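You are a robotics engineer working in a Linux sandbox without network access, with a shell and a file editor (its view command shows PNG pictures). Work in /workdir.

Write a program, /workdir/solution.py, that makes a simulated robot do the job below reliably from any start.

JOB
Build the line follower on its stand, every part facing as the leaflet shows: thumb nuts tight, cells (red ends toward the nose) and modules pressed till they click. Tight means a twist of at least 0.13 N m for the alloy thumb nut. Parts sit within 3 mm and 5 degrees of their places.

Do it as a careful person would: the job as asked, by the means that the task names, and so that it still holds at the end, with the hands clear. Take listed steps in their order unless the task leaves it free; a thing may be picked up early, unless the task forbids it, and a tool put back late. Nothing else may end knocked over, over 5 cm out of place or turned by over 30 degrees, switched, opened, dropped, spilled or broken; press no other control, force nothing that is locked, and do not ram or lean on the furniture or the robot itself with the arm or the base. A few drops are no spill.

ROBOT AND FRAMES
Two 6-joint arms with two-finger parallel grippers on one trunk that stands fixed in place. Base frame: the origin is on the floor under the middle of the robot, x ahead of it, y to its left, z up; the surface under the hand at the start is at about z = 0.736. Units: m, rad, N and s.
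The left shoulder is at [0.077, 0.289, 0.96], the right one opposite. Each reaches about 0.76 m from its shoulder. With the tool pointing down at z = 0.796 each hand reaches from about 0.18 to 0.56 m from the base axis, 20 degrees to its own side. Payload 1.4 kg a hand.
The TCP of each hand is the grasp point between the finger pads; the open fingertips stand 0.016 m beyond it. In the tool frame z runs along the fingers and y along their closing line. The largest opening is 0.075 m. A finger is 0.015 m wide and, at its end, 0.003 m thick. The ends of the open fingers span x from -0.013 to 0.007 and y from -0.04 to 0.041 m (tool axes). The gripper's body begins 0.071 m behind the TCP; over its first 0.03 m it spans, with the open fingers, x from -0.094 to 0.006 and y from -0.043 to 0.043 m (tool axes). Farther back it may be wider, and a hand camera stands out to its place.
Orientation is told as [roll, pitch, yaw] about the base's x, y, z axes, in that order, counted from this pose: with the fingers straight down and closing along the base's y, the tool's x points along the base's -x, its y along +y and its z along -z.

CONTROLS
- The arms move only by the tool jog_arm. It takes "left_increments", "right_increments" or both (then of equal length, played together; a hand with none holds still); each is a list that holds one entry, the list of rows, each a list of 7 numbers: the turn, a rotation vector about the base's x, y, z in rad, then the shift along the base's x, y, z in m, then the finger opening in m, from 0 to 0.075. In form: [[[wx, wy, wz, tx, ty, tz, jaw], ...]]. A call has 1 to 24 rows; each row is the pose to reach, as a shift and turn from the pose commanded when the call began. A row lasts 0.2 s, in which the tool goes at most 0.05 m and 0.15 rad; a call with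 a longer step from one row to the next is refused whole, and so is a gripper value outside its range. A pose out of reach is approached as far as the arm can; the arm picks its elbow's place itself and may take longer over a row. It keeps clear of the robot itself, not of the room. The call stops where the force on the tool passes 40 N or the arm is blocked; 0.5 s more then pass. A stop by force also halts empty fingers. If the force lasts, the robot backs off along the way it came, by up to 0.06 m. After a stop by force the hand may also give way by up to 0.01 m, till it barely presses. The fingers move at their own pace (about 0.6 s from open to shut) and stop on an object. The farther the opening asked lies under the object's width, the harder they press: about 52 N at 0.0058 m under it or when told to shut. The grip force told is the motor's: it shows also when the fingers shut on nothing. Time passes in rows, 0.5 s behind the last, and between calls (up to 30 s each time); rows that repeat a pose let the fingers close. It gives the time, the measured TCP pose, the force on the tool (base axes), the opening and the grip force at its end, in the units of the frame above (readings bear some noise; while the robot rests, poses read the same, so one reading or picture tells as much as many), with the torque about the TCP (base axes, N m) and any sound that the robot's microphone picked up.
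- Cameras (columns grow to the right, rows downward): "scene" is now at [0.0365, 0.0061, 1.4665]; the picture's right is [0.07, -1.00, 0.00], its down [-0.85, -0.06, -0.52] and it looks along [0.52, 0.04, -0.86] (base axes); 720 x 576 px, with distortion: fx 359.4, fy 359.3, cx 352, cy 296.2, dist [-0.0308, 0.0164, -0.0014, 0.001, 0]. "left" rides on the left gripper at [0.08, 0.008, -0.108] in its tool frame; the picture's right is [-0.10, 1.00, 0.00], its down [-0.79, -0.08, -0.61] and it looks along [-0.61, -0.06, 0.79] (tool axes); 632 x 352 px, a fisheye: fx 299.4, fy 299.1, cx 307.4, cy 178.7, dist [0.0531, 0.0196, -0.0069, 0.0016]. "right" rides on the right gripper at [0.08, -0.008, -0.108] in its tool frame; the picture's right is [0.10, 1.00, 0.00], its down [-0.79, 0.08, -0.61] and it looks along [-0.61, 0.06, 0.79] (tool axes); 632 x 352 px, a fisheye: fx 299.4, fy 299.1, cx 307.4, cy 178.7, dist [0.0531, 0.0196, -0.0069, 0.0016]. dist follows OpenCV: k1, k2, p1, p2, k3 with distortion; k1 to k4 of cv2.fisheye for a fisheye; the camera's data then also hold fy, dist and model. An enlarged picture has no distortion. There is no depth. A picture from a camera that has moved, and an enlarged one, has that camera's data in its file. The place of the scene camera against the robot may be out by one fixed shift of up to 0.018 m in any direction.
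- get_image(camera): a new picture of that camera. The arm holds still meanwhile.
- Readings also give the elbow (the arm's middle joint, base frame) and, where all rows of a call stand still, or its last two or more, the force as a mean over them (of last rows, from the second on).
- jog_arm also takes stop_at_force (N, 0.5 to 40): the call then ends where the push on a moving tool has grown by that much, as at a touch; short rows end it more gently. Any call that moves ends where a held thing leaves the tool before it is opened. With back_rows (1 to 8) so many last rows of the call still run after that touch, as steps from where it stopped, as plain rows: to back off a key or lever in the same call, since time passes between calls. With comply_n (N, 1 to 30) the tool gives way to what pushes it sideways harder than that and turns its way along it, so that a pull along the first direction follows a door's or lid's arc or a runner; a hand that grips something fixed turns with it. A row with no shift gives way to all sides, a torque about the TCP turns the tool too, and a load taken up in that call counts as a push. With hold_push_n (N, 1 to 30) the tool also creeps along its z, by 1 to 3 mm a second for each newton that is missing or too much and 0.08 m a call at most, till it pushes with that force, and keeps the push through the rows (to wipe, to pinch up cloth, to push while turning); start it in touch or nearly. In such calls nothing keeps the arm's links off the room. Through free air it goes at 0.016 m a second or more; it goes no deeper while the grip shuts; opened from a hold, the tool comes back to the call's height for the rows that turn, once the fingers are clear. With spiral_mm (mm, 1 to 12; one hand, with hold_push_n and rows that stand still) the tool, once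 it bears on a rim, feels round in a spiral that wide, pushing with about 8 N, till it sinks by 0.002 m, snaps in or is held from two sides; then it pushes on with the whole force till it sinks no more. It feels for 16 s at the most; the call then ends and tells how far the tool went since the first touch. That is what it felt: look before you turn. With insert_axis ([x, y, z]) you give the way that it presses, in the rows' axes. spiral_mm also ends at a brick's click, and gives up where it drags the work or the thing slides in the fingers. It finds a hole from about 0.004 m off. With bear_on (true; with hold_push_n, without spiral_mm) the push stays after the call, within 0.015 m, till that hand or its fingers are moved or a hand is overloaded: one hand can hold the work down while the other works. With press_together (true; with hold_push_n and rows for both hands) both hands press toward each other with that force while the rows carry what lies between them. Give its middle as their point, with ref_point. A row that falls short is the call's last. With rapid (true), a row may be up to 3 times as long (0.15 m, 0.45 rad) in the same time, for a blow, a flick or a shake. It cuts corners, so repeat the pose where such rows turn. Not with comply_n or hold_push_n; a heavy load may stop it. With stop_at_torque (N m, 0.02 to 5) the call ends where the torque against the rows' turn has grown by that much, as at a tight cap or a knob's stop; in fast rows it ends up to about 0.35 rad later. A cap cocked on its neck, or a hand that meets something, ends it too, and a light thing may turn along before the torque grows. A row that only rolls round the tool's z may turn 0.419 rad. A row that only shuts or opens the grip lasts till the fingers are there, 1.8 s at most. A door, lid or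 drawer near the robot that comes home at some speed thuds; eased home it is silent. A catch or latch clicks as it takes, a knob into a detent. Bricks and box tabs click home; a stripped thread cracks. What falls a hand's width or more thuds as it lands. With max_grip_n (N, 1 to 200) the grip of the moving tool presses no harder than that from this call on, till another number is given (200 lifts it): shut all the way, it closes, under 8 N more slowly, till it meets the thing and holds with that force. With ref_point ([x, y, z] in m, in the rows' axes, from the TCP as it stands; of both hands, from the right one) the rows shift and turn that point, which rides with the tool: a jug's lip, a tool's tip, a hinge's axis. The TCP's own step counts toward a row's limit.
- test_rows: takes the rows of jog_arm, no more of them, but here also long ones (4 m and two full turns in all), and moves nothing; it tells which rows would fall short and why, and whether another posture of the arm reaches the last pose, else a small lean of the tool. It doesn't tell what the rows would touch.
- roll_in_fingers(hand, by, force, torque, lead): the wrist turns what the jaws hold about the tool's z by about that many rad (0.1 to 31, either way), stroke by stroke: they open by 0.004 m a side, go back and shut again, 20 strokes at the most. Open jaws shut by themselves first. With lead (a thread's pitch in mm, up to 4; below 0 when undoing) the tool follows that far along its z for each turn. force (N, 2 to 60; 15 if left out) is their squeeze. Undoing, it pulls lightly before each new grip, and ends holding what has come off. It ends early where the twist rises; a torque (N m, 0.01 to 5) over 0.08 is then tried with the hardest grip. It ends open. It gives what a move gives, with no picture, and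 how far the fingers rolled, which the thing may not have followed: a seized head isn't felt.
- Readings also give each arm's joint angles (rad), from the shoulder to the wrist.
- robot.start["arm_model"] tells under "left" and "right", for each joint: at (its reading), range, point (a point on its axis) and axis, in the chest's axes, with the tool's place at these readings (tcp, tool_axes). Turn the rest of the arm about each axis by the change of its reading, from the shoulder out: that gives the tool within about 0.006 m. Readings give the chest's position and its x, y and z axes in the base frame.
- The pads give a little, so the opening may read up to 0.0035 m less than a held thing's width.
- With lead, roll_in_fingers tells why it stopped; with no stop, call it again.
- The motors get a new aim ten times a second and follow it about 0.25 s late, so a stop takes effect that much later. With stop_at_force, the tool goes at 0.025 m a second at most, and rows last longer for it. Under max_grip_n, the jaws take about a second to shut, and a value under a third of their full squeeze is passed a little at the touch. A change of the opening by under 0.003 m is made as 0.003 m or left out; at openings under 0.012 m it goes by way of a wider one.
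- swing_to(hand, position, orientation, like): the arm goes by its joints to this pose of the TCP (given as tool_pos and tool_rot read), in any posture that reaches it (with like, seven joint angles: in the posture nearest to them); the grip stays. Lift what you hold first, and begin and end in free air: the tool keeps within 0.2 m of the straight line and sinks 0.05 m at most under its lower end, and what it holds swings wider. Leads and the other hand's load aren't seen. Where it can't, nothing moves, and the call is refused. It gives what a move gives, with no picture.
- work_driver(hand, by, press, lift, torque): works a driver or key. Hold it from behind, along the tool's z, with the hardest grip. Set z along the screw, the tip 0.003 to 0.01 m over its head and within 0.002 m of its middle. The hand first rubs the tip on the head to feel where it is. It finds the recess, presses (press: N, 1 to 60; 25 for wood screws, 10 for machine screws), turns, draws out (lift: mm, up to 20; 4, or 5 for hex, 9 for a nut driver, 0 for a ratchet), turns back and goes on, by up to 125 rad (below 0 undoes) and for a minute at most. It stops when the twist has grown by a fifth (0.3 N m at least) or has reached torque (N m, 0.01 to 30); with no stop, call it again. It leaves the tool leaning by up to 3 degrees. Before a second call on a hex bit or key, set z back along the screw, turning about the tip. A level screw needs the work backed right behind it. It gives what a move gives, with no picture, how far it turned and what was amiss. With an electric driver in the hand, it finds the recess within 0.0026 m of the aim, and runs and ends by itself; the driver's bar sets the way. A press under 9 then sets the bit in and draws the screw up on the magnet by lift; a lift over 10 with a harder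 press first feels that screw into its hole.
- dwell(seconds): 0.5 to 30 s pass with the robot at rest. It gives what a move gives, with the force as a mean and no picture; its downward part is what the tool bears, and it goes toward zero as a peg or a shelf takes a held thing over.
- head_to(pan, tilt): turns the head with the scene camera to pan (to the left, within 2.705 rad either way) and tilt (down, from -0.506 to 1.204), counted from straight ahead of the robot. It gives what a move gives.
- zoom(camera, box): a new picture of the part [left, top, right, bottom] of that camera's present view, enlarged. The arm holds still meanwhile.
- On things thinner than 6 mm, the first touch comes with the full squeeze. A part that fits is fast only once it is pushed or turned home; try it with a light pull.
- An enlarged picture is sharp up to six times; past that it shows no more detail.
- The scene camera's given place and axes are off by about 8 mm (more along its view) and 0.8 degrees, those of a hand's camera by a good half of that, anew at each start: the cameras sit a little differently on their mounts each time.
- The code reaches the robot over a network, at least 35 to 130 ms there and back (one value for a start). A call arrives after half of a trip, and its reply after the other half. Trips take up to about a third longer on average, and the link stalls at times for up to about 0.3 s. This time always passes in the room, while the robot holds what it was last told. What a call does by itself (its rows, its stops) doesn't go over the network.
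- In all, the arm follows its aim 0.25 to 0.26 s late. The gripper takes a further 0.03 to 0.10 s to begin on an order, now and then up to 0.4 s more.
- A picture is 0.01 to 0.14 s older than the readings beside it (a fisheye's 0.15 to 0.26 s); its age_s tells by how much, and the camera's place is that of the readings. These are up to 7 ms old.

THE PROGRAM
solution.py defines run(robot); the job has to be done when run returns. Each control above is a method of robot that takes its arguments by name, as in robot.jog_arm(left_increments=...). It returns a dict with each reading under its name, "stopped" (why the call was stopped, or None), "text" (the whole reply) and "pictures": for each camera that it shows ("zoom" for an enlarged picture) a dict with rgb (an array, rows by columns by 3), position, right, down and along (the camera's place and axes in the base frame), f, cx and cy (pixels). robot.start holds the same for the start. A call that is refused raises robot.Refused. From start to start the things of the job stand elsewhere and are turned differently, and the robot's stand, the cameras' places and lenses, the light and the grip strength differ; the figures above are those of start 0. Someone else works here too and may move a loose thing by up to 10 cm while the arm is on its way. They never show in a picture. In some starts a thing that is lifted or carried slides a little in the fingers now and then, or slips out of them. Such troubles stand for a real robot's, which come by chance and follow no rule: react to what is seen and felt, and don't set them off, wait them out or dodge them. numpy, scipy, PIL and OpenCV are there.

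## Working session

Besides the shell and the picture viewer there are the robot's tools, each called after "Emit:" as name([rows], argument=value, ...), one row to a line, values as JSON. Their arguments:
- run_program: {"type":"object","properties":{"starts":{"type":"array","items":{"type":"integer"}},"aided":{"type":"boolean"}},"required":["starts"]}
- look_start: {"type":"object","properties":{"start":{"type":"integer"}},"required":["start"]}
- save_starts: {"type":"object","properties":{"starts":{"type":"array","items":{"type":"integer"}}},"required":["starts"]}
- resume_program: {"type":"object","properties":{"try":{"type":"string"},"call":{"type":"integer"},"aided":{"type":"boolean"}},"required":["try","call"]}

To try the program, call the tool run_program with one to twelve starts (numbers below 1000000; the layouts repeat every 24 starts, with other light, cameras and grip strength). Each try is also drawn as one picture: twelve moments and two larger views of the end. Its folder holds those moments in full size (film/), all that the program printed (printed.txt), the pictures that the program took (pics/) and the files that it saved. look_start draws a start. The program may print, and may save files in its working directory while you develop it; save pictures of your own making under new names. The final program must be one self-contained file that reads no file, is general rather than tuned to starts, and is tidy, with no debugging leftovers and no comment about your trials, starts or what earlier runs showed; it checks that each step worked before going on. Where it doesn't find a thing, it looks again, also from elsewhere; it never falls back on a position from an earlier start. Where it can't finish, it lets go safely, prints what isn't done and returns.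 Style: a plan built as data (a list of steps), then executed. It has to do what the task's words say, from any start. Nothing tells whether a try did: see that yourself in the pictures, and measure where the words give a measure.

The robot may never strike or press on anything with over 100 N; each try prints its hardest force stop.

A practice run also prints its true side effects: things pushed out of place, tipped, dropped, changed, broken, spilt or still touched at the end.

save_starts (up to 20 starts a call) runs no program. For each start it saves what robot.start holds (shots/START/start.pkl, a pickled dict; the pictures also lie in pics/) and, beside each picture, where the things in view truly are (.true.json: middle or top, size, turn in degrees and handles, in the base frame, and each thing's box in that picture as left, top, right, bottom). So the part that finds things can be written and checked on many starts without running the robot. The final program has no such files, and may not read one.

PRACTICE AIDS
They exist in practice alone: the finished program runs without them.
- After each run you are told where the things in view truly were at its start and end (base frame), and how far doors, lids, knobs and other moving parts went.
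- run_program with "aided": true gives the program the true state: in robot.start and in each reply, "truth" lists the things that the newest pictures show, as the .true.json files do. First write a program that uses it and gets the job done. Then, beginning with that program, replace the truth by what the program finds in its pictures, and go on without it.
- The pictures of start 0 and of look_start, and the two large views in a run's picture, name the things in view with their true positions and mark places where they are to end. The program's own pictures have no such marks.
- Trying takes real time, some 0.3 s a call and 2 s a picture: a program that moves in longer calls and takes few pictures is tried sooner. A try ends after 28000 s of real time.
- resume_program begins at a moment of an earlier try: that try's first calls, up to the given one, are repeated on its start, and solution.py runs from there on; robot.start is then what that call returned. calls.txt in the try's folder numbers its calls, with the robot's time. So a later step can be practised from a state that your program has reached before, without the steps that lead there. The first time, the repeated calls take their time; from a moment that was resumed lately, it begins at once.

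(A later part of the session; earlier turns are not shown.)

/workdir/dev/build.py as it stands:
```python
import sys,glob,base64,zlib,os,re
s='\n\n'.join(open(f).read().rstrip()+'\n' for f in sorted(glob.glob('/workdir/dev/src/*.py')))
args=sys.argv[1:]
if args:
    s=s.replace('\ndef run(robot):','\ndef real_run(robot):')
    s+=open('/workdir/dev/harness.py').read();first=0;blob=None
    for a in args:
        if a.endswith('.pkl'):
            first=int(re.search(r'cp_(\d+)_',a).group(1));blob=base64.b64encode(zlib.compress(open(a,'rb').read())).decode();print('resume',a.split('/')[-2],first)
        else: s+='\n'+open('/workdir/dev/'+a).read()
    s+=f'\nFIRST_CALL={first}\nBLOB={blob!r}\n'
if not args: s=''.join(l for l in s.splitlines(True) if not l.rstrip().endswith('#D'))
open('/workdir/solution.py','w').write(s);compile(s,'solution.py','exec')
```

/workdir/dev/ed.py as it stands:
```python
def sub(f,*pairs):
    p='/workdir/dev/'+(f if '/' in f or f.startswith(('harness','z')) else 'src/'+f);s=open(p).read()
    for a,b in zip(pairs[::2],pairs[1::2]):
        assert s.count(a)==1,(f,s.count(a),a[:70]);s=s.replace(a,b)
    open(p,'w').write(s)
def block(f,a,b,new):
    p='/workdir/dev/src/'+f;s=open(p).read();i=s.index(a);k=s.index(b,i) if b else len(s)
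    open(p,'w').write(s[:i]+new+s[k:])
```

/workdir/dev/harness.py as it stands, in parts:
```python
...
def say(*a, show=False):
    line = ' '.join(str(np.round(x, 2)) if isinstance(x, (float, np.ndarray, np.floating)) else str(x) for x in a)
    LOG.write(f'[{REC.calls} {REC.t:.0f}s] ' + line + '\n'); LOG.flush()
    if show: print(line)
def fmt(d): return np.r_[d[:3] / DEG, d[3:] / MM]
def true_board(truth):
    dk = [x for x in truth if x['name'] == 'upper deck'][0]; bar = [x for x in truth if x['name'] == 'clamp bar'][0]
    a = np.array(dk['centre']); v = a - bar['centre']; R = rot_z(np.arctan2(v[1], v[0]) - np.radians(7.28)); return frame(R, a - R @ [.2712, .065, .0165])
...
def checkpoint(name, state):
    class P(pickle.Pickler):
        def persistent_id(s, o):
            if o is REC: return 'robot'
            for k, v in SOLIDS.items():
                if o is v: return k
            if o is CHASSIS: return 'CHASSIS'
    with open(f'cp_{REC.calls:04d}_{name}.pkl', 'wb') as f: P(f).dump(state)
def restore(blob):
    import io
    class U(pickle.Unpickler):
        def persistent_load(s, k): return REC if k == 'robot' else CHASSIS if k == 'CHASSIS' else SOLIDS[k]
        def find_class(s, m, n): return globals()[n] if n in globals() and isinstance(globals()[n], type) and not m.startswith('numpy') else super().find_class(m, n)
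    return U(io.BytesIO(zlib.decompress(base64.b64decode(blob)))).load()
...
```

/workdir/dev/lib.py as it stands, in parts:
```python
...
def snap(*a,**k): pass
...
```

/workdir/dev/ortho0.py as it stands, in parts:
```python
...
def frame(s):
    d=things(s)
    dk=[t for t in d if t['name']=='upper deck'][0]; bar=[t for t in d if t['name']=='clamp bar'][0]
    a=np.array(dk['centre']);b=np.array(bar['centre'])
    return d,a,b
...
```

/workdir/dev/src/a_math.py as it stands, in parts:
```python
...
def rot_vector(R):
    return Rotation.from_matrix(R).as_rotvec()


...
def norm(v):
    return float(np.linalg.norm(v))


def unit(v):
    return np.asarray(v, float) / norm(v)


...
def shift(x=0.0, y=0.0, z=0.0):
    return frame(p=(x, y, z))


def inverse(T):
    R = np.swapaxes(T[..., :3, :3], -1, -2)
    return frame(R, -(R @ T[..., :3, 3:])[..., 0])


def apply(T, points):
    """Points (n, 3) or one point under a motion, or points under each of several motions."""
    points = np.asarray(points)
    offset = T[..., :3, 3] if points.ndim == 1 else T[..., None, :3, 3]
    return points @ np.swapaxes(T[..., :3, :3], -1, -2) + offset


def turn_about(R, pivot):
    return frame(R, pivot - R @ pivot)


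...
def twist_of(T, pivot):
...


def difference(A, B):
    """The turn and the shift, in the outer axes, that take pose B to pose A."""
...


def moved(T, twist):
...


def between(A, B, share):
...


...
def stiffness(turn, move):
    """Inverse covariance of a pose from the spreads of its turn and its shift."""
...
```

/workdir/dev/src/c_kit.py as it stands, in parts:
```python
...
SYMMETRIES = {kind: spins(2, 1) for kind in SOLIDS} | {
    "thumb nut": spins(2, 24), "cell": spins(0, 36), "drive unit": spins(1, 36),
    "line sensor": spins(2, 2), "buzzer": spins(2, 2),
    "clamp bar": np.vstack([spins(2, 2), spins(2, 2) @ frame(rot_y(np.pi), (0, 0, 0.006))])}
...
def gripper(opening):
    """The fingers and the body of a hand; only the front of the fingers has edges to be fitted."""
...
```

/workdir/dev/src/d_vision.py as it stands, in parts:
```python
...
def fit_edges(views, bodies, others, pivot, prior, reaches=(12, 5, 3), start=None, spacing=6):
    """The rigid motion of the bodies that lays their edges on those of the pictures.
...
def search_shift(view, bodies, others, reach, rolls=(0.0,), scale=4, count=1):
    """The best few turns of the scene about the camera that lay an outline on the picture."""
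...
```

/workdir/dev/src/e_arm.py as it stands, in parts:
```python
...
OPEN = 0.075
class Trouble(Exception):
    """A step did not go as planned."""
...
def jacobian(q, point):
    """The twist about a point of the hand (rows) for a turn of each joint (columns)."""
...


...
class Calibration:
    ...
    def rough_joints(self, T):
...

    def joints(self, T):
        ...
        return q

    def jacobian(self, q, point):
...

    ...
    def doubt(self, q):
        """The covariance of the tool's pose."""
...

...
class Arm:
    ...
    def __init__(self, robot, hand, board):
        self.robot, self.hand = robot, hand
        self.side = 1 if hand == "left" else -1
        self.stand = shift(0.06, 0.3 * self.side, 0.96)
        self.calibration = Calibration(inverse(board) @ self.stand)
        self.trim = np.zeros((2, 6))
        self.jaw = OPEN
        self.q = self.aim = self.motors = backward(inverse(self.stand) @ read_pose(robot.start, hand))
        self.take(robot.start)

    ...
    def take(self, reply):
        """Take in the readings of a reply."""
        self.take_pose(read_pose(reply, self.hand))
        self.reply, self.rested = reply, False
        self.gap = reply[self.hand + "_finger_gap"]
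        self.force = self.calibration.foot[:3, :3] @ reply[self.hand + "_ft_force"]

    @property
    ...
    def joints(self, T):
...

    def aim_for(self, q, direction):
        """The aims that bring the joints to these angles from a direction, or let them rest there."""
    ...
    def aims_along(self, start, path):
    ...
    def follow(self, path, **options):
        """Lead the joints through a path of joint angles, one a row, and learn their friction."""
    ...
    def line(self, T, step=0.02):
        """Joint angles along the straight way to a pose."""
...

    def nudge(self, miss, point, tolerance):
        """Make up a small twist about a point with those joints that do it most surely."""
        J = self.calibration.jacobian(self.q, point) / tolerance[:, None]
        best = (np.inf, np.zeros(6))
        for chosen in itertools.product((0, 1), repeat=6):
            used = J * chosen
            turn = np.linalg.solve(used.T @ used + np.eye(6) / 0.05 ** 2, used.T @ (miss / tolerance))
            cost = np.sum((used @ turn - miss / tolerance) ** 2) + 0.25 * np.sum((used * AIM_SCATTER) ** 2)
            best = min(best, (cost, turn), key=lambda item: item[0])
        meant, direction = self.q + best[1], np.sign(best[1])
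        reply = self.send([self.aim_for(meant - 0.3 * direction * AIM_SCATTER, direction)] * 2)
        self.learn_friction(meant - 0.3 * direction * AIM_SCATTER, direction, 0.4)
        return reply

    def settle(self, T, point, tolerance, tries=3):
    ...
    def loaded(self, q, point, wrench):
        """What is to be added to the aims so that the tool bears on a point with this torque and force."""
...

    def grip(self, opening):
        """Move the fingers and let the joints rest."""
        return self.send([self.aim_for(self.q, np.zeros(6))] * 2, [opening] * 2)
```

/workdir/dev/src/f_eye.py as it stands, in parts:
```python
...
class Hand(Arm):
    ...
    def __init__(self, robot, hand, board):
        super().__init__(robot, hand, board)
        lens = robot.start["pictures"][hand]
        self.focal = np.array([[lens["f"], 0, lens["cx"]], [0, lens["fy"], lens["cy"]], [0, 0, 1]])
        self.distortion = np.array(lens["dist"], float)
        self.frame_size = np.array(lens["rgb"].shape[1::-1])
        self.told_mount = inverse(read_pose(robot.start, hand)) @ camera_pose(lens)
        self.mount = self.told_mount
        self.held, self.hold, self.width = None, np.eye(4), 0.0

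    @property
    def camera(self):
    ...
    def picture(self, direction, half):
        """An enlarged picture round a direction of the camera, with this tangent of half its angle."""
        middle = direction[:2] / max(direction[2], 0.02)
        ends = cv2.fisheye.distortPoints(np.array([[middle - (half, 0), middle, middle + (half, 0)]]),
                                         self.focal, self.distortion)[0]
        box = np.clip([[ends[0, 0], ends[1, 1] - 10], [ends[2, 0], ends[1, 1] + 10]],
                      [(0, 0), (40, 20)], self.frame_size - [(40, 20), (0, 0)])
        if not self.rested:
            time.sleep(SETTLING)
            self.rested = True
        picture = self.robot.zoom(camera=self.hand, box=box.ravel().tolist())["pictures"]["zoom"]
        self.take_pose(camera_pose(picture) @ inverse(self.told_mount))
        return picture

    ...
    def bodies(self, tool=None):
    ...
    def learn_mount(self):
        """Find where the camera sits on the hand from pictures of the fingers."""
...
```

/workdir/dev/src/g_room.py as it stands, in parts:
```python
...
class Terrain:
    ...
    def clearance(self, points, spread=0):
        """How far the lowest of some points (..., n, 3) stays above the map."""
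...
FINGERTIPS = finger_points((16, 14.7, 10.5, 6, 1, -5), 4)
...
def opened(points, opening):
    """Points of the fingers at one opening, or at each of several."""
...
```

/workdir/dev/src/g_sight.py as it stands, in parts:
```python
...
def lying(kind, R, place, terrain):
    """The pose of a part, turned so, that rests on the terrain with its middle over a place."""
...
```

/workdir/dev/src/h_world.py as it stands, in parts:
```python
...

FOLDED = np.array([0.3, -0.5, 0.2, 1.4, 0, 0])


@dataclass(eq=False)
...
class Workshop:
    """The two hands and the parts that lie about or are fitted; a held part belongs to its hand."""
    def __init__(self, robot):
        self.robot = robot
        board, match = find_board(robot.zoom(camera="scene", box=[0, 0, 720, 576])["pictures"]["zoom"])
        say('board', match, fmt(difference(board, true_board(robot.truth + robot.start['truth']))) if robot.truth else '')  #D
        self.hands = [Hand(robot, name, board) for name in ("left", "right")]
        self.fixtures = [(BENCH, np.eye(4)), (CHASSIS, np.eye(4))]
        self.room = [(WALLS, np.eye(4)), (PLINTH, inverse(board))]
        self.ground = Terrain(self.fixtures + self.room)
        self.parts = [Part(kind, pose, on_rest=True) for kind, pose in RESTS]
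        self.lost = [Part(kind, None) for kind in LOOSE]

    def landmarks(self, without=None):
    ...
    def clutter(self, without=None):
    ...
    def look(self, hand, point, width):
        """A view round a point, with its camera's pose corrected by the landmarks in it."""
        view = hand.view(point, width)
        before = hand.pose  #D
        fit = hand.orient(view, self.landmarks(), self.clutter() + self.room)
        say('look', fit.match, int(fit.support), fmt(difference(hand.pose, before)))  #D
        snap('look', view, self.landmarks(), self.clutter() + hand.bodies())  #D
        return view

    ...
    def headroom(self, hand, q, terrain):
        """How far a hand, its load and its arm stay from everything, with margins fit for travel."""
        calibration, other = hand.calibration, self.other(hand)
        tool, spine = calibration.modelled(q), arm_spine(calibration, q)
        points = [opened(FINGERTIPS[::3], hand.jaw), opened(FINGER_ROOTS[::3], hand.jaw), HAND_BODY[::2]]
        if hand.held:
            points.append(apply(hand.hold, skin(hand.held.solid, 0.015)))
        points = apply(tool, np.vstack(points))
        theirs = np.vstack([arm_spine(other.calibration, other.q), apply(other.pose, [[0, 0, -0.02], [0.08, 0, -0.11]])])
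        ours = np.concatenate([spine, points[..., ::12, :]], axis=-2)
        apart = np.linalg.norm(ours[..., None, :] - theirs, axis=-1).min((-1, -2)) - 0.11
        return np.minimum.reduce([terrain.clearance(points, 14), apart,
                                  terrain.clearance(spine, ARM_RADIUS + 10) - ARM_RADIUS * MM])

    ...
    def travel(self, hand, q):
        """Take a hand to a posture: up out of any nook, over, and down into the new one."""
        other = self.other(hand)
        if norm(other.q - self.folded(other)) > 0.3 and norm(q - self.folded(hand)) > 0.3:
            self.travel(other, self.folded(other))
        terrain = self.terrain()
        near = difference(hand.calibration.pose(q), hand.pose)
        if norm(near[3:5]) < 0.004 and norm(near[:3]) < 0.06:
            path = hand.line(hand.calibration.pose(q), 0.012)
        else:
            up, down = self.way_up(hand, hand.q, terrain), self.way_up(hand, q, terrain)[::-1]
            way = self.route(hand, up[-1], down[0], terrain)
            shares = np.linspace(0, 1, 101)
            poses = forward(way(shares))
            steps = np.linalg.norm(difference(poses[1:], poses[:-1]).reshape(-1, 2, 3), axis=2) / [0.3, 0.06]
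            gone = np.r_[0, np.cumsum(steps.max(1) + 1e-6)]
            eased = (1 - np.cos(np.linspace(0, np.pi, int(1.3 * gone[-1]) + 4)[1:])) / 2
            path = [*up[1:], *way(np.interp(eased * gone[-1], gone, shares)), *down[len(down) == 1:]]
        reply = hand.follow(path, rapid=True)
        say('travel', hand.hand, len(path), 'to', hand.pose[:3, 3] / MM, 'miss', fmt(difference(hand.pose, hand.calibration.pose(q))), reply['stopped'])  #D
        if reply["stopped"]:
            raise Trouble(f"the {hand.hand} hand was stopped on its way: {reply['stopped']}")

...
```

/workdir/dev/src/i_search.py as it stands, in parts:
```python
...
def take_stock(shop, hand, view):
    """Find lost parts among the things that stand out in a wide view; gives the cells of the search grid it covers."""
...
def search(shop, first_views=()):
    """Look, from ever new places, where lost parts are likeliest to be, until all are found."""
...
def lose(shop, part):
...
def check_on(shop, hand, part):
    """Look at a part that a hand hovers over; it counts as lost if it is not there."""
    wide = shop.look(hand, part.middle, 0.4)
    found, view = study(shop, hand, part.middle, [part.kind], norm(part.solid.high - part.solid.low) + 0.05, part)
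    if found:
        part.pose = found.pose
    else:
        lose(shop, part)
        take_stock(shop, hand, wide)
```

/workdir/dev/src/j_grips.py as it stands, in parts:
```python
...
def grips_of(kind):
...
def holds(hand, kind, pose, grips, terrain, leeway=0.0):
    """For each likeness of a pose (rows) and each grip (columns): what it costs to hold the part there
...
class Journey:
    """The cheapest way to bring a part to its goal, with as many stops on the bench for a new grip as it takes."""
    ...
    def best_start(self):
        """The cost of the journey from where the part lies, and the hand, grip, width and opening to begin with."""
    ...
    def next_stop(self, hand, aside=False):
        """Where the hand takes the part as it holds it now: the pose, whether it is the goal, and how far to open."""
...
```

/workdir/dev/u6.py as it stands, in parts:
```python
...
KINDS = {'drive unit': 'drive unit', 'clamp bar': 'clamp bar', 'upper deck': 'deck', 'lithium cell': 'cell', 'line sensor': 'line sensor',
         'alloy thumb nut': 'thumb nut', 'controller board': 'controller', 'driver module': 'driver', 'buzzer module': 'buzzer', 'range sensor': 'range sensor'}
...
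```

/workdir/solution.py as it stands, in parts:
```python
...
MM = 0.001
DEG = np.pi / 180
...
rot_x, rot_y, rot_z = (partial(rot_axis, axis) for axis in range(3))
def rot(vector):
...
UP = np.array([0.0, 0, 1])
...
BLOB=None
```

```bash
cd /workdir/dev; cat > e2.py <<'E'
from ed import *
sub('e_arm.py','''        self.jaw = OPEN
        self.q =''','''        self.jaw, self.clicks = OPEN, 0
        self.q =''',
'''        self.reply, self.rested = reply, False
        self.gap = reply[self.hand + "_finger_gap"]
        self.force = self.calibration.foot[:3, :3] @ reply[self.hand + "_ft_force"]
''','''        self.listen(reply)
        self.rested = False
        self.gap = reply[self.hand + "_finger_gap"]
        self.twist = reply[self.hand + "_wrist_torque"][2]
        self.force, self.reply = self.calibration.foot[:3, :3] @ reply[self.hand + "_ft_force"], {k: v for k, v in reply.items() if k != 'pictures'}  #D

    def listen(self, reply):
        sounds = " ".join(line for line in reply.get("text", "").splitlines() if "heard" in line)
        self.clicks += sounds.count("snap") + sounds.count("click")
        if sounds or reply.get('stopped'): say('SOUND', sounds, reply.get('stopped'))  #D
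''',
'''    def nudge(self, miss, point, tolerance):''','''    def approach(self, T):
        """Go straight to a pose, ever more slowly."""
        start = self.pose
        length = max(norm(T[:3, 3] - start[:3, 3]), 0.002)
        left = [gap / length for gap in (0.06, 0.045, 0.03, 0.018, 0.009, 0.004, 0.0015, 0) if gap < 0.85 * length]
        return self.follow([self.joints(between(T, start, share)) for share in left])

    def nudge(self, miss, point, tolerance):''',
'''    def grip(self, opening):''','''    def bear_down(self, point, forces):
        """Press down on a point with each of these forces for a row."""
        heading = self.heading(np.r_[0, 0, 0, -UP], point)
        return self.send([self.aim_for(self.q, heading * min(1, force / 2))
                          + self.loaded(self.q, point, np.r_[0, 0, 0, -force * UP]) for force in forces])

    def grip(self, opening):''')
sub('f_eye.py','''        self.held, self.hold, self.width = None, np.eye(4), 0.0
''','''        self.held, self.width = None, 0.0
        self.hold = self.first_hold = np.eye(4)

    @property
    def load(self):
        """The pose of the held part."""
        return self.pose @ self.hold

    @property
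    def empty(self):
        return self.gap < self.width - 0.0055

    def send(self, aims, jaws=None, **options):
        reply = super().send(aims, jaws, **options)
        if self.held and self.empty:
            raise Trouble(f"the {self.held.kind} slipped out of the fingers")
        return reply
''','''        picture = self.robot.zoom(camera=self.hand, box=box.ravel().tolist())["pictures"]["zoom"]
''','''        reply = self.robot.zoom(camera=self.hand, box=box.ravel().tolist())
        picture = reply["pictures"]["zoom"]
        self.listen(reply)
''')
sub('h_world.py','''        return np.minimum.reduce([terrain.clearance(points, 14), apart,
''','''        return np.minimum.reduce([terrain.clearance(points, 14), points[..., 2].min(-1) - STRAY_HEIGHT, apart,
''','''FOLDED = np.array([0.3, -0.5, 0.2, 1.4, 0, 0])
''','''FOLDED = np.array([0.3, -0.5, 0.2, 1.4, 0, 0])
STRAY_HEIGHT = 0.02
''')
E
python e2.py
cat > src/k_handle.py <<'E'
# ----------------------------------------------------------------------------
# Picking up and putting down
# ----------------------------------------------------------------------------

SQUEEZE = 0.008
HOVER = 0.03


def backed(tool, distance):
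    """A pose of the tool, drawn back in the plane of its fingers and as steeply as may be."""
    closing = tool[:3, 1]
    return shift(*(distance * unit(UP - closing * closing[2]))) @ tool


def nearest_likeness(kind, pose, reference):
    """Of the poses in which a part looks the same, the one that is turned least from another."""
    likenesses = pose @ SYMMETRIES[kind]
    return likenesses[np.argmax(np.sum(likenesses[:, :3, :3] * reference[:3, :3], axis=(1, 2)))]


def see_held(shop, hand, view):
    """Find how a part sits in the fingers; it may have slid or turned between the pads."""
    tool, solid = view.pose @ inverse(hand.mount), hand.held.solid
    others = shop.landmarks() + shop.clutter() + [(gripper(hand.gap), tool)]
    axes, pivot = np.kron(np.eye(2), tool[:3, :3]), apply(tool, np.array([0, 0, 0.012]))

    def fitted(expected, start, spread, reaches):
        prior = axes @ stiffness(np.array([1, 3 * spread, 1]) * DEG, np.array([1.5 * spread, 0.5, 0.4 * spread]) * MM) @ axes.T
        fit = fit_edges([view], [(solid, expected)], others, pivot, 4 * prior, reaches, start @ inverse(expected), 4)
        return fit.match, fit.motion @ expected

    match, pose = fitted(tool @ hand.first_hold, tool @ hand.hold, 1, (16, 8, 4, 3))
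    if match < 0.6:
        guesses = []
        for angle in np.array([0, -10, 10, -22, 22, -36, 36]) * DEG:
            turned = turn_about(rot(tool[:3, 1] * angle), pivot) @ tool @ hand.hold
            for score, turn in search_shift(view, [(solid, turned)], others, 0.1 * view.f):
                guesses.append((score, shift(*(apply(turn, pivot) - pivot)) @ turned))
        starts = [guess for _, guess in sorted(guesses, key=lambda guess: -guess[0])[:2]]
        ray = unit(pivot - view.pose[:3, 3])
        starts = [shift(*(depth * MM * ray)) @ start for start in starts for depth in (0, 7, -7)]
        slid = max((fitted(start, start, 5, (14, 7, 4, 3)) for start in starts), key=lambda fit: fit[0], default=(0, pose))
        say('  slide search', match, slid[0], fmt(axes.T @ twist_of(slid[1] @ inverse(pose), pivot)))  #D
        if slid[0] > match + 0.1:
            match, pose = slid
            hand.first_hold = inverse(tool) @ pose
    say('  held', match, fmt(axes.T @ twist_of(pose @ inverse(tool @ hand.hold), pivot)))  #D
    hand.hold = inverse(tool) @ pose
    snap('held', view, shop.landmarks() + hand.bodies(tool), shop.clutter())  #D
    if match < 0.3:
        raise Trouble(f"the {hand.held.kind} does not show in the fingers")


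def inspect(shop, hand, width=0.0):
    """Look at a held part and at what is round it."""
    solid = hand.held.solid
    width = max(width, 0.13, norm(solid.high - solid.low) + 0.03)
    see_held(shop, hand, shop.look(hand, apply(hand.load, solid.middle), width))


def close_on(shop, hand, part, grip, width):
    """From above a part, bring the fingers round it and shut them."""
    tool = part.pose @ grip
    hand.approach(tool)
    say('  at grip', fmt(difference(hand.pose, tool)))  #D
    hand.settle(tool, apply(tool, np.array([0, 0, 0.014])), np.r_[[min(0.03, 0.5 * MM / width)] * 3, MM, MM, 0.8 * MM])
    miss = inverse(hand.pose) @ tool
    say('  settled', fmt(difference(hand.pose, tool)), hand.force)  #D
    if norm(miss[:3, 3]) > 0.004:
        raise Trouble(f"the fingers do not get round the {part.kind}")
    hand.grip(max(width - SQUEEZE, 0))
    say('  gripped', hand.gap / MM, 'of', width / MM, hand.reply[hand.hand + '_grasp_force'])  #D
    if not width - 0.0042 < hand.gap < width + 0.001:
        raise Trouble(f"the fingers have missed the {part.kind}")
    in_plane = difference(inverse(hand.pose) @ tool, np.eye(4)) * [0, 1, 0, 1, 0, 1]
    hand.hold = hand.first_hold = moved(np.eye(4), in_plane) @ inverse(grip)
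    hand.held, hand.width, part.on_rest = part, width, False
    shop.parts.remove(part)


def pick_up(shop, journey):
    """Take the part of a journey from where it lies; gives the hand that holds it."""
    part = journey.part
    for _ in range(3):
        hand, grip, width, opening = journey.start()
        expected, hand.jaw = part.pose, opening
        shop.travel(hand, hand.joints(backed(expected @ grip, HOVER)))
        check_on(shop, hand, part)
        part.pose = nearest_likeness(part.kind, part.pose, expected)
        change = difference(part.pose @ grip, expected @ grip)
        say('  found off by', fmt(change))  #D
        if norm(change[3:]) < 0.005 and norm(change[:3]) < 9 * DEG:
            close_on(shop, hand, part, grip, width)
            hand.follow(hand.line(backed(hand.pose, HOVER), 0.011))
            inspect(shop, hand)
            return hand
    raise Trouble(f"the {part.kind} is never where it was seen")


def let_go(shop, hand, opening):
    """Open the fingers, so that the part belongs to the bench again."""
    part, hand.held = hand.held, None
    part.pose = hand.load
    shop.parts.append(part)
    hand.grip(opening)
    return part


def withdraw(hand):
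    hand.follow(hand.line(backed(hand.pose, 0.024), 0.009))


def put_down(shop, hand, pose, opening):
    kind, terrain = hand.held.kind, shop.terrain()
    shop.travel(hand, hand.joints(shift(z=0.02) @ pose @ inverse(hand.hold)))
    inspect(shop, hand, 0.3)
    tool = pose @ inverse(hand.hold)
    fingers = apply(tool, opened(FINGERTIPS, [hand.width, opening]).reshape(-1, 3))
    tool = shift(z=max(0.0, -terrain.clearance(fingers))) @ tool
    hand.approach(tool)
    say('  put down', fmt(difference(hand.load, pose)), hand.force)  #D
    part = let_go(shop, hand, opening)
    part.pose = lying(kind, pose[:3, :3], part.middle, terrain)
    withdraw(hand)
E
cat > src/l_fit.py <<'E'
# ----------------------------------------------------------------------------
# Fitting a held part to its seat
# ----------------------------------------------------------------------------

ABOVE_GATE = 1.5 * MM
FEELING = np.array([(0, 0), (0, 0), (1, 0), (-1, 0), (0, 1), (0, -1), (2, 0), (-2, 0)]) * 0.5 * MM


@dataclass(frozen=True)
class Gate:
    """A narrow place on a part's way down (mm and degrees): how high above the seat it is, how far
    the part may be off there in x, in y and in its turn, and how far aside it is best led."""
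    height: float
    play: tuple
    aside: tuple = (0, 0)

    @property
    def tolerance(self):
        x, y, turn = self.play
        return np.r_[[max(turn, 0.7) * DEG] * 2, turn * DEG, x * MM, y * MM, 0.7 * MM]


def height_over(hand, goal):
    middle = hand.held.solid.middle
    return apply(hand.load, middle)[2] - apply(goal, middle)[2]


def line_up(shop, hand, target, point, tolerance):
    """Bring the held part to a pose, as the camera sees it."""
    for _ in range(3):
        hand.settle(target @ inverse(hand.hold), point, tolerance)
        inspect(shop, hand)
        miss = twist_of(target @ inverse(hand.load), point)
        say('  line up', fmt(miss))  #D
        if np.all(np.abs(miss) < 1.3 * tolerance):
            return
    hand.settle(target @ inverse(hand.hold), point, tolerance)


def pass_gate(shop, hand, goal, gate):
    """The part is dipped in by the shoulder alone: with all other joints at rest its way is known best."""
    way = goal @ shift(*(np.array(gate.aside) * MM))
    height = gate.height * MM
    point = apply(way, hand.held.solid.middle * [1, 1, 0]) + height * UP
    depth = min(height + 0.5 * MM, 4.5 * MM)
    for toward, across in FEELING:
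        sight = unit((point - hand.camera[:3, 3]) * [1, 1, 0])
        swing = hand.calibration.jacobian(hand.q, point)[3:, 1]
        offset = toward * sight + across * np.cross(UP, sight)
        start = shift(*(offset + height * UP + ABOVE_GATE * swing / swing[2])) @ way
        if abs(height_over(hand, start)) > 2 * MM:
            hand.approach(start @ inverse(hand.hold))
        line_up(shop, hand, start, point, gate.tolerance)
        fall = height_over(hand, goal) - height
        dipped = [hand.q + np.eye(6)[1] * sink / -swing[2] for sink in (fall, fall + 1.5 * MM, fall + 2.5 * MM)]
        inside = hand.joints(shift(*(offset + (height - depth) * UP)) @ way @ inverse(hand.hold))
        hand.send([*hand.aims_along(hand.q, dipped)[0]] + [hand.aim_for(inside, hand.heading(np.r_[0, 0, 0, -UP], point))] * 2)
        say('  dipped', fmt(difference(hand.load, goal)), 'gate', gate.height, hand.force)  #D
        inspect(shop, hand)
        say('  seen  ', fmt(difference(hand.load, goal)))  #D
        if height_over(hand, goal) < height - 0.4 * depth:
            return
        hand.follow(hand.line(shift(z=height + 4 * MM - height_over(hand, goal)) @ hand.pose, 0.002))
    raise Trouble(f"the {hand.held.kind} does not go into its seat")


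def press_home(hand):
    point = apply(hand.load, hand.held.solid.middle)
    for force in (16, 24, 33):
        hand.bear_down(point, force * np.array([0.3, 0.55, 0.75, 0.9, 1, 1, 1, 0.6, 0.25, 0]))
        say('  pressed', force, hand.clicks, hand.load[:3, 3] / MM, hand.force)  #D
        if hand.clicks:
            return
    raise Trouble(f"the {hand.held.kind} does not click")


def insert(shop, hand, goal, gates):
    """Lead the held part down through its gates until it rests."""
    margin = 0.01 + 2 * np.sqrt(hand.calibration.doubt(hand.joints(goal @ inverse(hand.hold)))[5, 5])
    above = shift(z=gates[0].height * MM + margin) @ goal @ shift(*(np.array(gates[0].aside) * MM))
    shop.travel(hand, hand.joints(above @ inverse(hand.hold)))
    inspect(shop, hand, 0.2)
    hand.clicks = 0
    for gate in gates:
        pass_gate(shop, hand, goal, gate)
    if height_over(hand, goal) > 1.5 * MM:
        hand.approach(shift(z=-0.5 * MM) @ goal @ inverse(hand.hold))
    say('  down', fmt(difference(hand.load, goal)), hand.force)  #D


def locate(shop, hand, part, goal):
    """Find a part near its seat from a picture; gives how far it is shifted and how far turned from there."""
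    others = [known.body for known in shop.parts if known is not part] + shop.fixtures
    view = shop.look(hand, part.middle, max(0.13, norm(part.solid.high - part.solid.low) + 0.04))
    others += hand.bodies(view.pose @ inverse(hand.mount))
    fits = [(fit_edges([view], [(part.solid, start)], others, part.middle, stiffness(1.5 * DEG, MM), (12, 6, 3), spacing=4), start)
            for start in (goal, part.pose)]
    fit, start = max(fits, key=lambda item: item[0].match)
    part.pose = fit.motion @ start
    twist = twist_of(part.pose @ inverse(goal), part.middle)
    say('  located', part.kind, fit.match, fmt(twist))  #D
    snap('located', view, [part.body], others)  #D
    if fit.match < 0.4:
        raise Trouble(f"the {part.kind} does not show in its seat")
    return norm(twist[3:]), norm(twist[:3])
E
cat > src/m_nut.py <<'E'
# ----------------------------------------------------------------------------
# Screwing a thumb nut down
# ----------------------------------------------------------------------------

PITCH = 0.8 * MM
THREAD = 6 * PITCH
TIGHT = 0.3


class Spanner:
    """A hand's postures round a nut, ordered so that going through them turns it clockwise."""

    STEP = 2 * np.pi / len(SYMMETRIES["thumb nut"])

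    def __init__(self, shop, nut, seat, near):
        self.shop, self.nut, self.seat = shop, nut, seat
        grips, terrain, choices = grips_of(nut.kind), shop.terrain(nut), []
        for hand in shop.hands:
            costs, openings = holds(hand, nut.kind, seat, grips, terrain)
            for k in np.flatnonzero(np.isfinite(costs).sum(0) > 3):
                rolls = hand.calibration.rough_joints(seat @ SYMMETRIES[nut.kind] @ grips.poses[k])[:, 5]
                for possible, run in itertools.groupby(np.argsort(rolls), lambda turn: np.isfinite(costs[turn, k])):
                    run = list(run)
                    if possible:
                        cost = 60 / len(run) + 2 * grips.costs[k] + costs[run, k].mean() + (hand is not near)
                        choices.append((cost, hand, SYMMETRIES[nut.kind][run] @ grips.poses[k], grips.widths[k],
                                        openings[run, k].min(), np.argmin(np.abs(rolls[run]))))
        if not choices:
            raise Trouble("there is no room to turn the thumb nut")
        _, self.hand, self.grips, width, opening, self.middle = min(choices, key=lambda choice: choice[0])
        self.open, self.shut = min(opening, width + 0.011), width - SQUEEZE
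        self.last, self.at = len(self.grips) - 1, self.middle
        self.height = nut.pose[2, 3] - seat[2, 3]
        say('spanner', self.hand.hand, len(self.grips), self.middle, 'along', self.grips[0][:3, 2], 'tip', apply(self.grips[0], np.array([0, 0, .016])) / MM, self.open / MM)  #D

    def tool(self, place):
        return shift(z=self.height) @ self.seat @ frame(rot_z(-place * self.STEP)) @ self.grips[0]

    def sweep(self, start, end, pace, push=0.0):
        """Aims from one place of the stroke to another."""
        hand = self.hand
        path = [hand.joints(self.tool(place)) for place in np.linspace(start, end, int(abs(end - start) / pace) + 2)]
        wrench = np.r_[0, 0, 0, -push * UP]
        return [aim + hand.loaded(q, self.nut.middle, wrench) for aim, q in zip(hand.aims_along(path[0], path[1:])[0], path[1:])]

    def stroke(self, start, end=None):
        """Open, go back, shut and, if an end is given, turn the nut briskly."""
        back = [self.hand.aim, *self.sweep(self.at, start, 1.6)]
        turn = [] if end is None else self.sweep(start, end, 1.6, 1.5)
        rest = [self.hand.aim_for(self.hand.joints(self.tool(start)), np.zeros(6))]
        self.hand.send(back + back[-1:] + rest + turn, [self.open] * (len(back) + 1) + [self.shut] * (len(turn) + 1), rapid=True)
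        self.at = start
        self.advance()

    def advance(self):
        turn = self.hand.pose[:3, :3] @ self.tool(self.last / 2)[:3, :3].T
        place = self.last / 2 - rot_vector(turn)[2] / self.STEP
        self.height = max(0.0, self.height - (place - self.at) * self.STEP / (2 * np.pi) * PITCH)
        self.at = place
        say('  stroke', place, self.height / MM, 'gap', self.hand.gap / MM, 'twist', self.hand.twist, fmt(difference(self.hand.pose, self.tool(place))), self.hand.force)  #D

    def resists(self):
        """With a new grip, try a short turn: a tight nut holds the hand back."""
        self.stroke(max(0, min(self.middle, self.last - 2)))
        for end in (0.3, 0.55):
            self.hand.send(self.sweep(self.at, self.at + end, 1, 1.5) * 2)
            say('  twist', self.hand.twist, (self.hand.aim - self.hand.motors) / MM)  #D
            if self.hand.twist > TIGHT:
                return True
        self.advance()
        return False

    def tighten(self):
        hand = self.hand
        hand.jaw = self.open
        self.shop.travel(hand, hand.joints(shift(z=0.02) @ self.tool(self.at)))
        self.shop.look(hand, self.nut.middle, 0.2)
        hand.approach(self.tool(self.at))
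        while self.height > 0.7 * PITCH:
            self.stroke(0, min(self.last, (self.height / PITCH - 0.6) * 2 * np.pi / self.STEP))
        for _ in range(12):
            self.stroke(max(0, self.middle - 5))
            hand.send(self.sweep(self.at, min(self.last, self.middle + 5), 0.55, 1.5), stop_at_torque=0.18)
            self.advance()
            if self.resists():
                break
        else:
            raise Trouble("the thumb nut does not get tight")
        hand.grip(self.open)
        withdraw(hand)
        return hand
E
cat > src/n_plan.py <<'E'
# ----------------------------------------------------------------------------
# The plan, in the order of the leaflet, and its execution
# ----------------------------------------------------------------------------


@dataclass(frozen=True)
class Step:
    """A part, its seat (mm and degrees) on the chassis or the deck, the gates on its way and how it is made fast."""
    name: str
    kind: str
    base: str
    seat: tuple
    gates: tuple
    fastening: str = "none"


MOTOR_BED = (Gate(26, (1.5, 1.5, 2), (0, -3)), Gate(7.5, (0.7, 0.45, 1), (0, 0.2)))
STUD = (Gate(6.5 + THREAD / MM, (0.35, 0.35, 2)),)
CELL_HOLDER = (Gate(15, (0.5, 1.5, 1.5), (-0.7, 0)), Gate(9, (0.3, 0.8, 1), (0.2, 0)))
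SOCKET = (Gate(3.5, (0.35, 0.8, 1.2)),)

PLAN = [
    Step("near drive unit", "drive unit", "chassis", (114, -8.4, 36.5, 0), MOTOR_BED),
    Step("far drive unit", "drive unit", "chassis", (114, 8.4, 36.5, 180), MOTOR_BED),
    Step("clamp bar", "clamp bar", "chassis", (114, 0, 48.8, 0), (Gate(17.2, (0.45, 0.45, 1.5)), Gate(6, (0.4, 0.8, 1.5)))),
    Step("nut on the clamp bar", "thumb nut", "chassis", (114, 0, 54.8, 0), STUD, "screw"),
    Step("far cell", "cell", "chassis", (12.25, 17.5, 35, 0), CELL_HOLDER, "click"),
    Step("near cell", "cell", "chassis", (12.25, -17.5, 35, 0), CELL_HOLDER, "click"),
    Step("upper deck", "deck", "chassis", (12, 0, 54, 0), (Gate(14, (0.4, 0.4, 0.3)),)),
    Step("front nut on the deck", "thumb nut", "chassis", (-48, 0, 57, 0), STUD, "screw"),
    Step("rear nut on the deck", "thumb nut", "chassis", (72, 0, 57, 0), STUD, "screw"),
    Step("buzzer", "buzzer", "deck", (-31, 0, 5.5, 0), SOCKET, "click"),
    Step("driver", "driver", "deck", (-2, 0, 5.5, 0), SOCKET, "click"),
    Step("controller", "controller", "deck", (29, 0, 5.5, 0), SOCKET, "click"),
    Step("range sensor", "range sensor", "chassis", (-78.1, 0, 26.5, 0), SOCKET, "click"),
    Step("far line sensor", "line sensor", "chassis", (-114.1, 29, 26.5, 0), SOCKET, "click"),
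    Step("near line sensor", "line sensor", "chassis", (-114.1, -29, 26.5, 0), SOCKET, "click"),
]
TRIES = 6


def seat_of(shop, step):
    base = next((part.pose for part in shop.parts if part.fitted and part.kind == step.base), np.eye(4))
    return base @ frame(rot_z(step.seat[3] * DEG), np.array(step.seat[:3]) * MM)


def carry_out(shop, step):
    """Bring a part to its seat, make it fast and see that it sits."""
    search(shop)
    seat = seat_of(shop, step)
    journey = min((Journey(shop, part, seat) for part in shop.parts if part.kind == step.kind and not part.fitted),
                  key=lambda journey: journey.best_start()[0])
    for _ in range(6):
        hand = pick_up(shop, journey)
        pose, arrived, opening = journey.next_stop(hand)
        if arrived:
            break
        put_down(shop, hand, pose, opening)
    else:
        raise Trouble(f"the {step.kind} cannot be turned the right way up")
    checkpoint('held', shop)  #D
    insert(shop, hand, pose, step.gates)
    if step.fastening == "click":
        press_home(hand)
    part = let_go(shop, hand, opening)
    withdraw(hand)
    if step.fastening == "screw":
        locate(shop, hand, part, shift(z=THREAD) @ pose)
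        hand = Spanner(shop, part, seat, hand).tighten()
    off, askew = locate(shop, hand, part, pose)
    if off > 2 * MM or askew > 4 * DEG:
        raise Trouble(f"the {step.kind} sits {off / MM:.0f} mm and {askew / DEG:.0f} degrees off")
    part.fitted = True


def recover(shop):
    """After a trouble, get both hands empty and clear."""
    for hand in shop.hands:
        part = hand.held
        if part and hand.empty:
            part.pose, hand.held = hand.load, None
            lose(shop, part)
        elif part:
            pose, _, opening = Journey(shop, part, hand.load).next_stop(hand, aside=True)
            put_down(shop, hand, pose, opening)
        elif hand.gap > hand.jaw + 0.002:
            hand.grip(min(hand.gap + 0.008, OPEN))


def get_ready(robot):
    shop = Workshop(robot)
    for hand in shop.hands:
        hand.learn_mount()
    search(shop, [(hand, np.array([-x * hand.side, y, 0])) for hand in shop.hands[::-1]
                  for x, y in ((0.15, -0.15), (0.4, -0.1), (0.2, 0.07))])
    return shop


def run(robot):
    pass
E
cat > z2.py <<'E'
def truth_report(shop, true, kinds=None):
    o = []
    for t in REC.truth:
        k = KINDS[t['name']]
        c = apply(inverse(true), np.array(t['centre'])) / MM
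        if (kinds is None or k in kinds) and abs(c[0]) < 150 and abs(c[1]) < 80: o.append(f"{k[:5]} {np.round(c, 1)} y{t['yaw'] - np.degrees(np.arctan2(true[1, 0], true[0, 0])):.0f} t{t.get('tilt')}")
    say('TRUTH', *o)
def do_steps(shop, steps, tries=3):
    for i in steps:
        step = PLAN[i]; t0 = REC.t; c0 = REC.calls
        for attempt in range(tries):
            say('=== STEP', i, step.name)
            try:
                carry_out(shop, step); break
            except Trouble as trouble:
                say('TROUBLE', i, trouble, show=True)
                recover(shop)
        else: return False
        if shop.true is not None: truth_report(shop, shop.true, [step.kind, 'chassis'])
        say('done', i, round(REC.t - t0), 's', REC.calls - c0, 'calls')
        checkpoint(f'after{i}', shop)
    return True
def begin(robot):
    if BLOB: return restore(BLOB)
    true = true_board(robot.start['truth']) if any(t['name'] == 'clamp bar' for t in robot.start.get('truth', [])) and any(t['name'] == 'upper deck' for t in robot.start['truth']) else None
    shop = get_ready(robot); shop.true = true
    say('PARTS', *[f'{p.kind[:4]} {np.round(p.middle / MM)}' for p in shop.parts[4:]])
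    checkpoint('ready', shop)
    return shop
E
cat > z3.py <<'E'
def experiment(robot):
    do_steps(begin(robot), range(0, 4), 2)
E
cat > e3.py <<'E'
from ed import *
sub('i_search.py','''    if found:
        part.pose = found.pose
    else:
        lose(shop, part)
        take_stock(shop, hand, wide)''','''    if not found:
        lose(shop, part)
        take_stock(shop, hand, wide)
        raise Trouble(f"the {part.kind} is no longer where it was")
    part.pose = found.pose''')
sub('h_world.py','''        snap('look', view, self.landmarks(), self.clutter() + hand.bodies())  #D''','''        if not hand.held: snap('look', view, self.landmarks(), self.clutter() + hand.bodies())  #D''',
"say('look', fit.match","say('  look', fit.match","say('travel', hand.hand","say('  travel', hand.hand",
"""fmt(difference(board, true_board(robot.truth + robot.start['truth']))) if robot.truth else '')""","'')")
E
python e3.py; python build.py z2.py z3.py
```

```text
(no output)
```

Emit:
run_program(starts=[12], aided=true)

```text
start 12: the program ran to its end; ended at 329 s after 225 calls; force stops 0; side effects: none; picture: runs/020_start12/film.png
truly, at the start (base frame, m): drive unit middle [0.47, 0.47, 0.778], turned -82.0 degrees; drive unit middle [0.484, 0.371, 0.778], turned -82.0 degrees; clamp bar middle [0.422, 0.541, 0.761], turned -82.0 degrees; upper deck middle [0.598, -0.106, 0.762], turned -82.0 degrees; lithium cell middle [0.395, 0.635, 0.743], turned 73.0 degrees; line sensor middle [0.446, -0.031, 0.753], turned -82.0 degrees; lithium cell middle [0.587, 0.363, 0.755], turned 76.0 degrees; line sensor middle [0.651, -0.199, 0.753], turned -152.0 degrees; alloy thumb nut middle [0.594, 0.145, 0.752], turned -96.0 degrees; alloy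 thumb nut middle [0.513, -0.158, 0.752], turned -167.0 degrees; alloy thumb nut middle [0.367, -0.098, 0.74], turned -113.0 degrees; controller board middle [0.412, -0.262, 0.749], turned -88.0 degrees; driver module middle [0.569, -0.238, 0.755], turned -52.0 degrees; buzzer module middle [0.556, -0.177, 0.755], turned -75.0 degrees; range sensor middle [0.483, -0.277, 0.754], turned -78.0 degrees
truly, at the end (base frame, m): drive unit middle [0.552, 0.046, 0.782], turned 98.0 degrees; drive unit middle [0.466, 0.033, 0.788], turned -81.0 degrees; clamp bar middle [0.509, 0.039, 0.814], turned -84.0 degrees; upper deck middle [0.598, -0.106, 0.762], turned -82.0 degrees; lithium cell middle [0.395, 0.635, 0.743], turned 73.0 degrees; line sensor middle [0.446, -0.031, 0.753], turned -82.0 degrees; lithium cell middle [0.588, 0.363, 0.755], turned 76.0 degrees; line sensor middle [0.651, -0.199, 0.753], turned -152.0 degrees; alloy thumb nut middle [0.594, 0.145, 0.752], turned -96.0 degrees; alloy thumb nut middle [0.513, -0.158, 0.752], turned -167.0 degrees; alloy thumb nut middle [0.367, -0.098, 0.74], turned -113.0 degrees; controller board middle [0.411, -0.263, 0.748], turned -86.0 degrees; driver module middle [0.569, -0.238, 0.755], turned -52.0 degrees; buzzer module middle [0.556, -0.177, 0.755], turned -75.0 degrees; range sensor middle [0.483, -0.277, 0.754], turned -78.0 degrees; robot chassis middle [0.496, 0.153, 0.783], turned -82.0 degrees
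TROUBLE 2 the clamp bar does not show in its seat
TROUBLE 2 the clamp bar is no longer where it was
calls 225 sim 327 real 466
```

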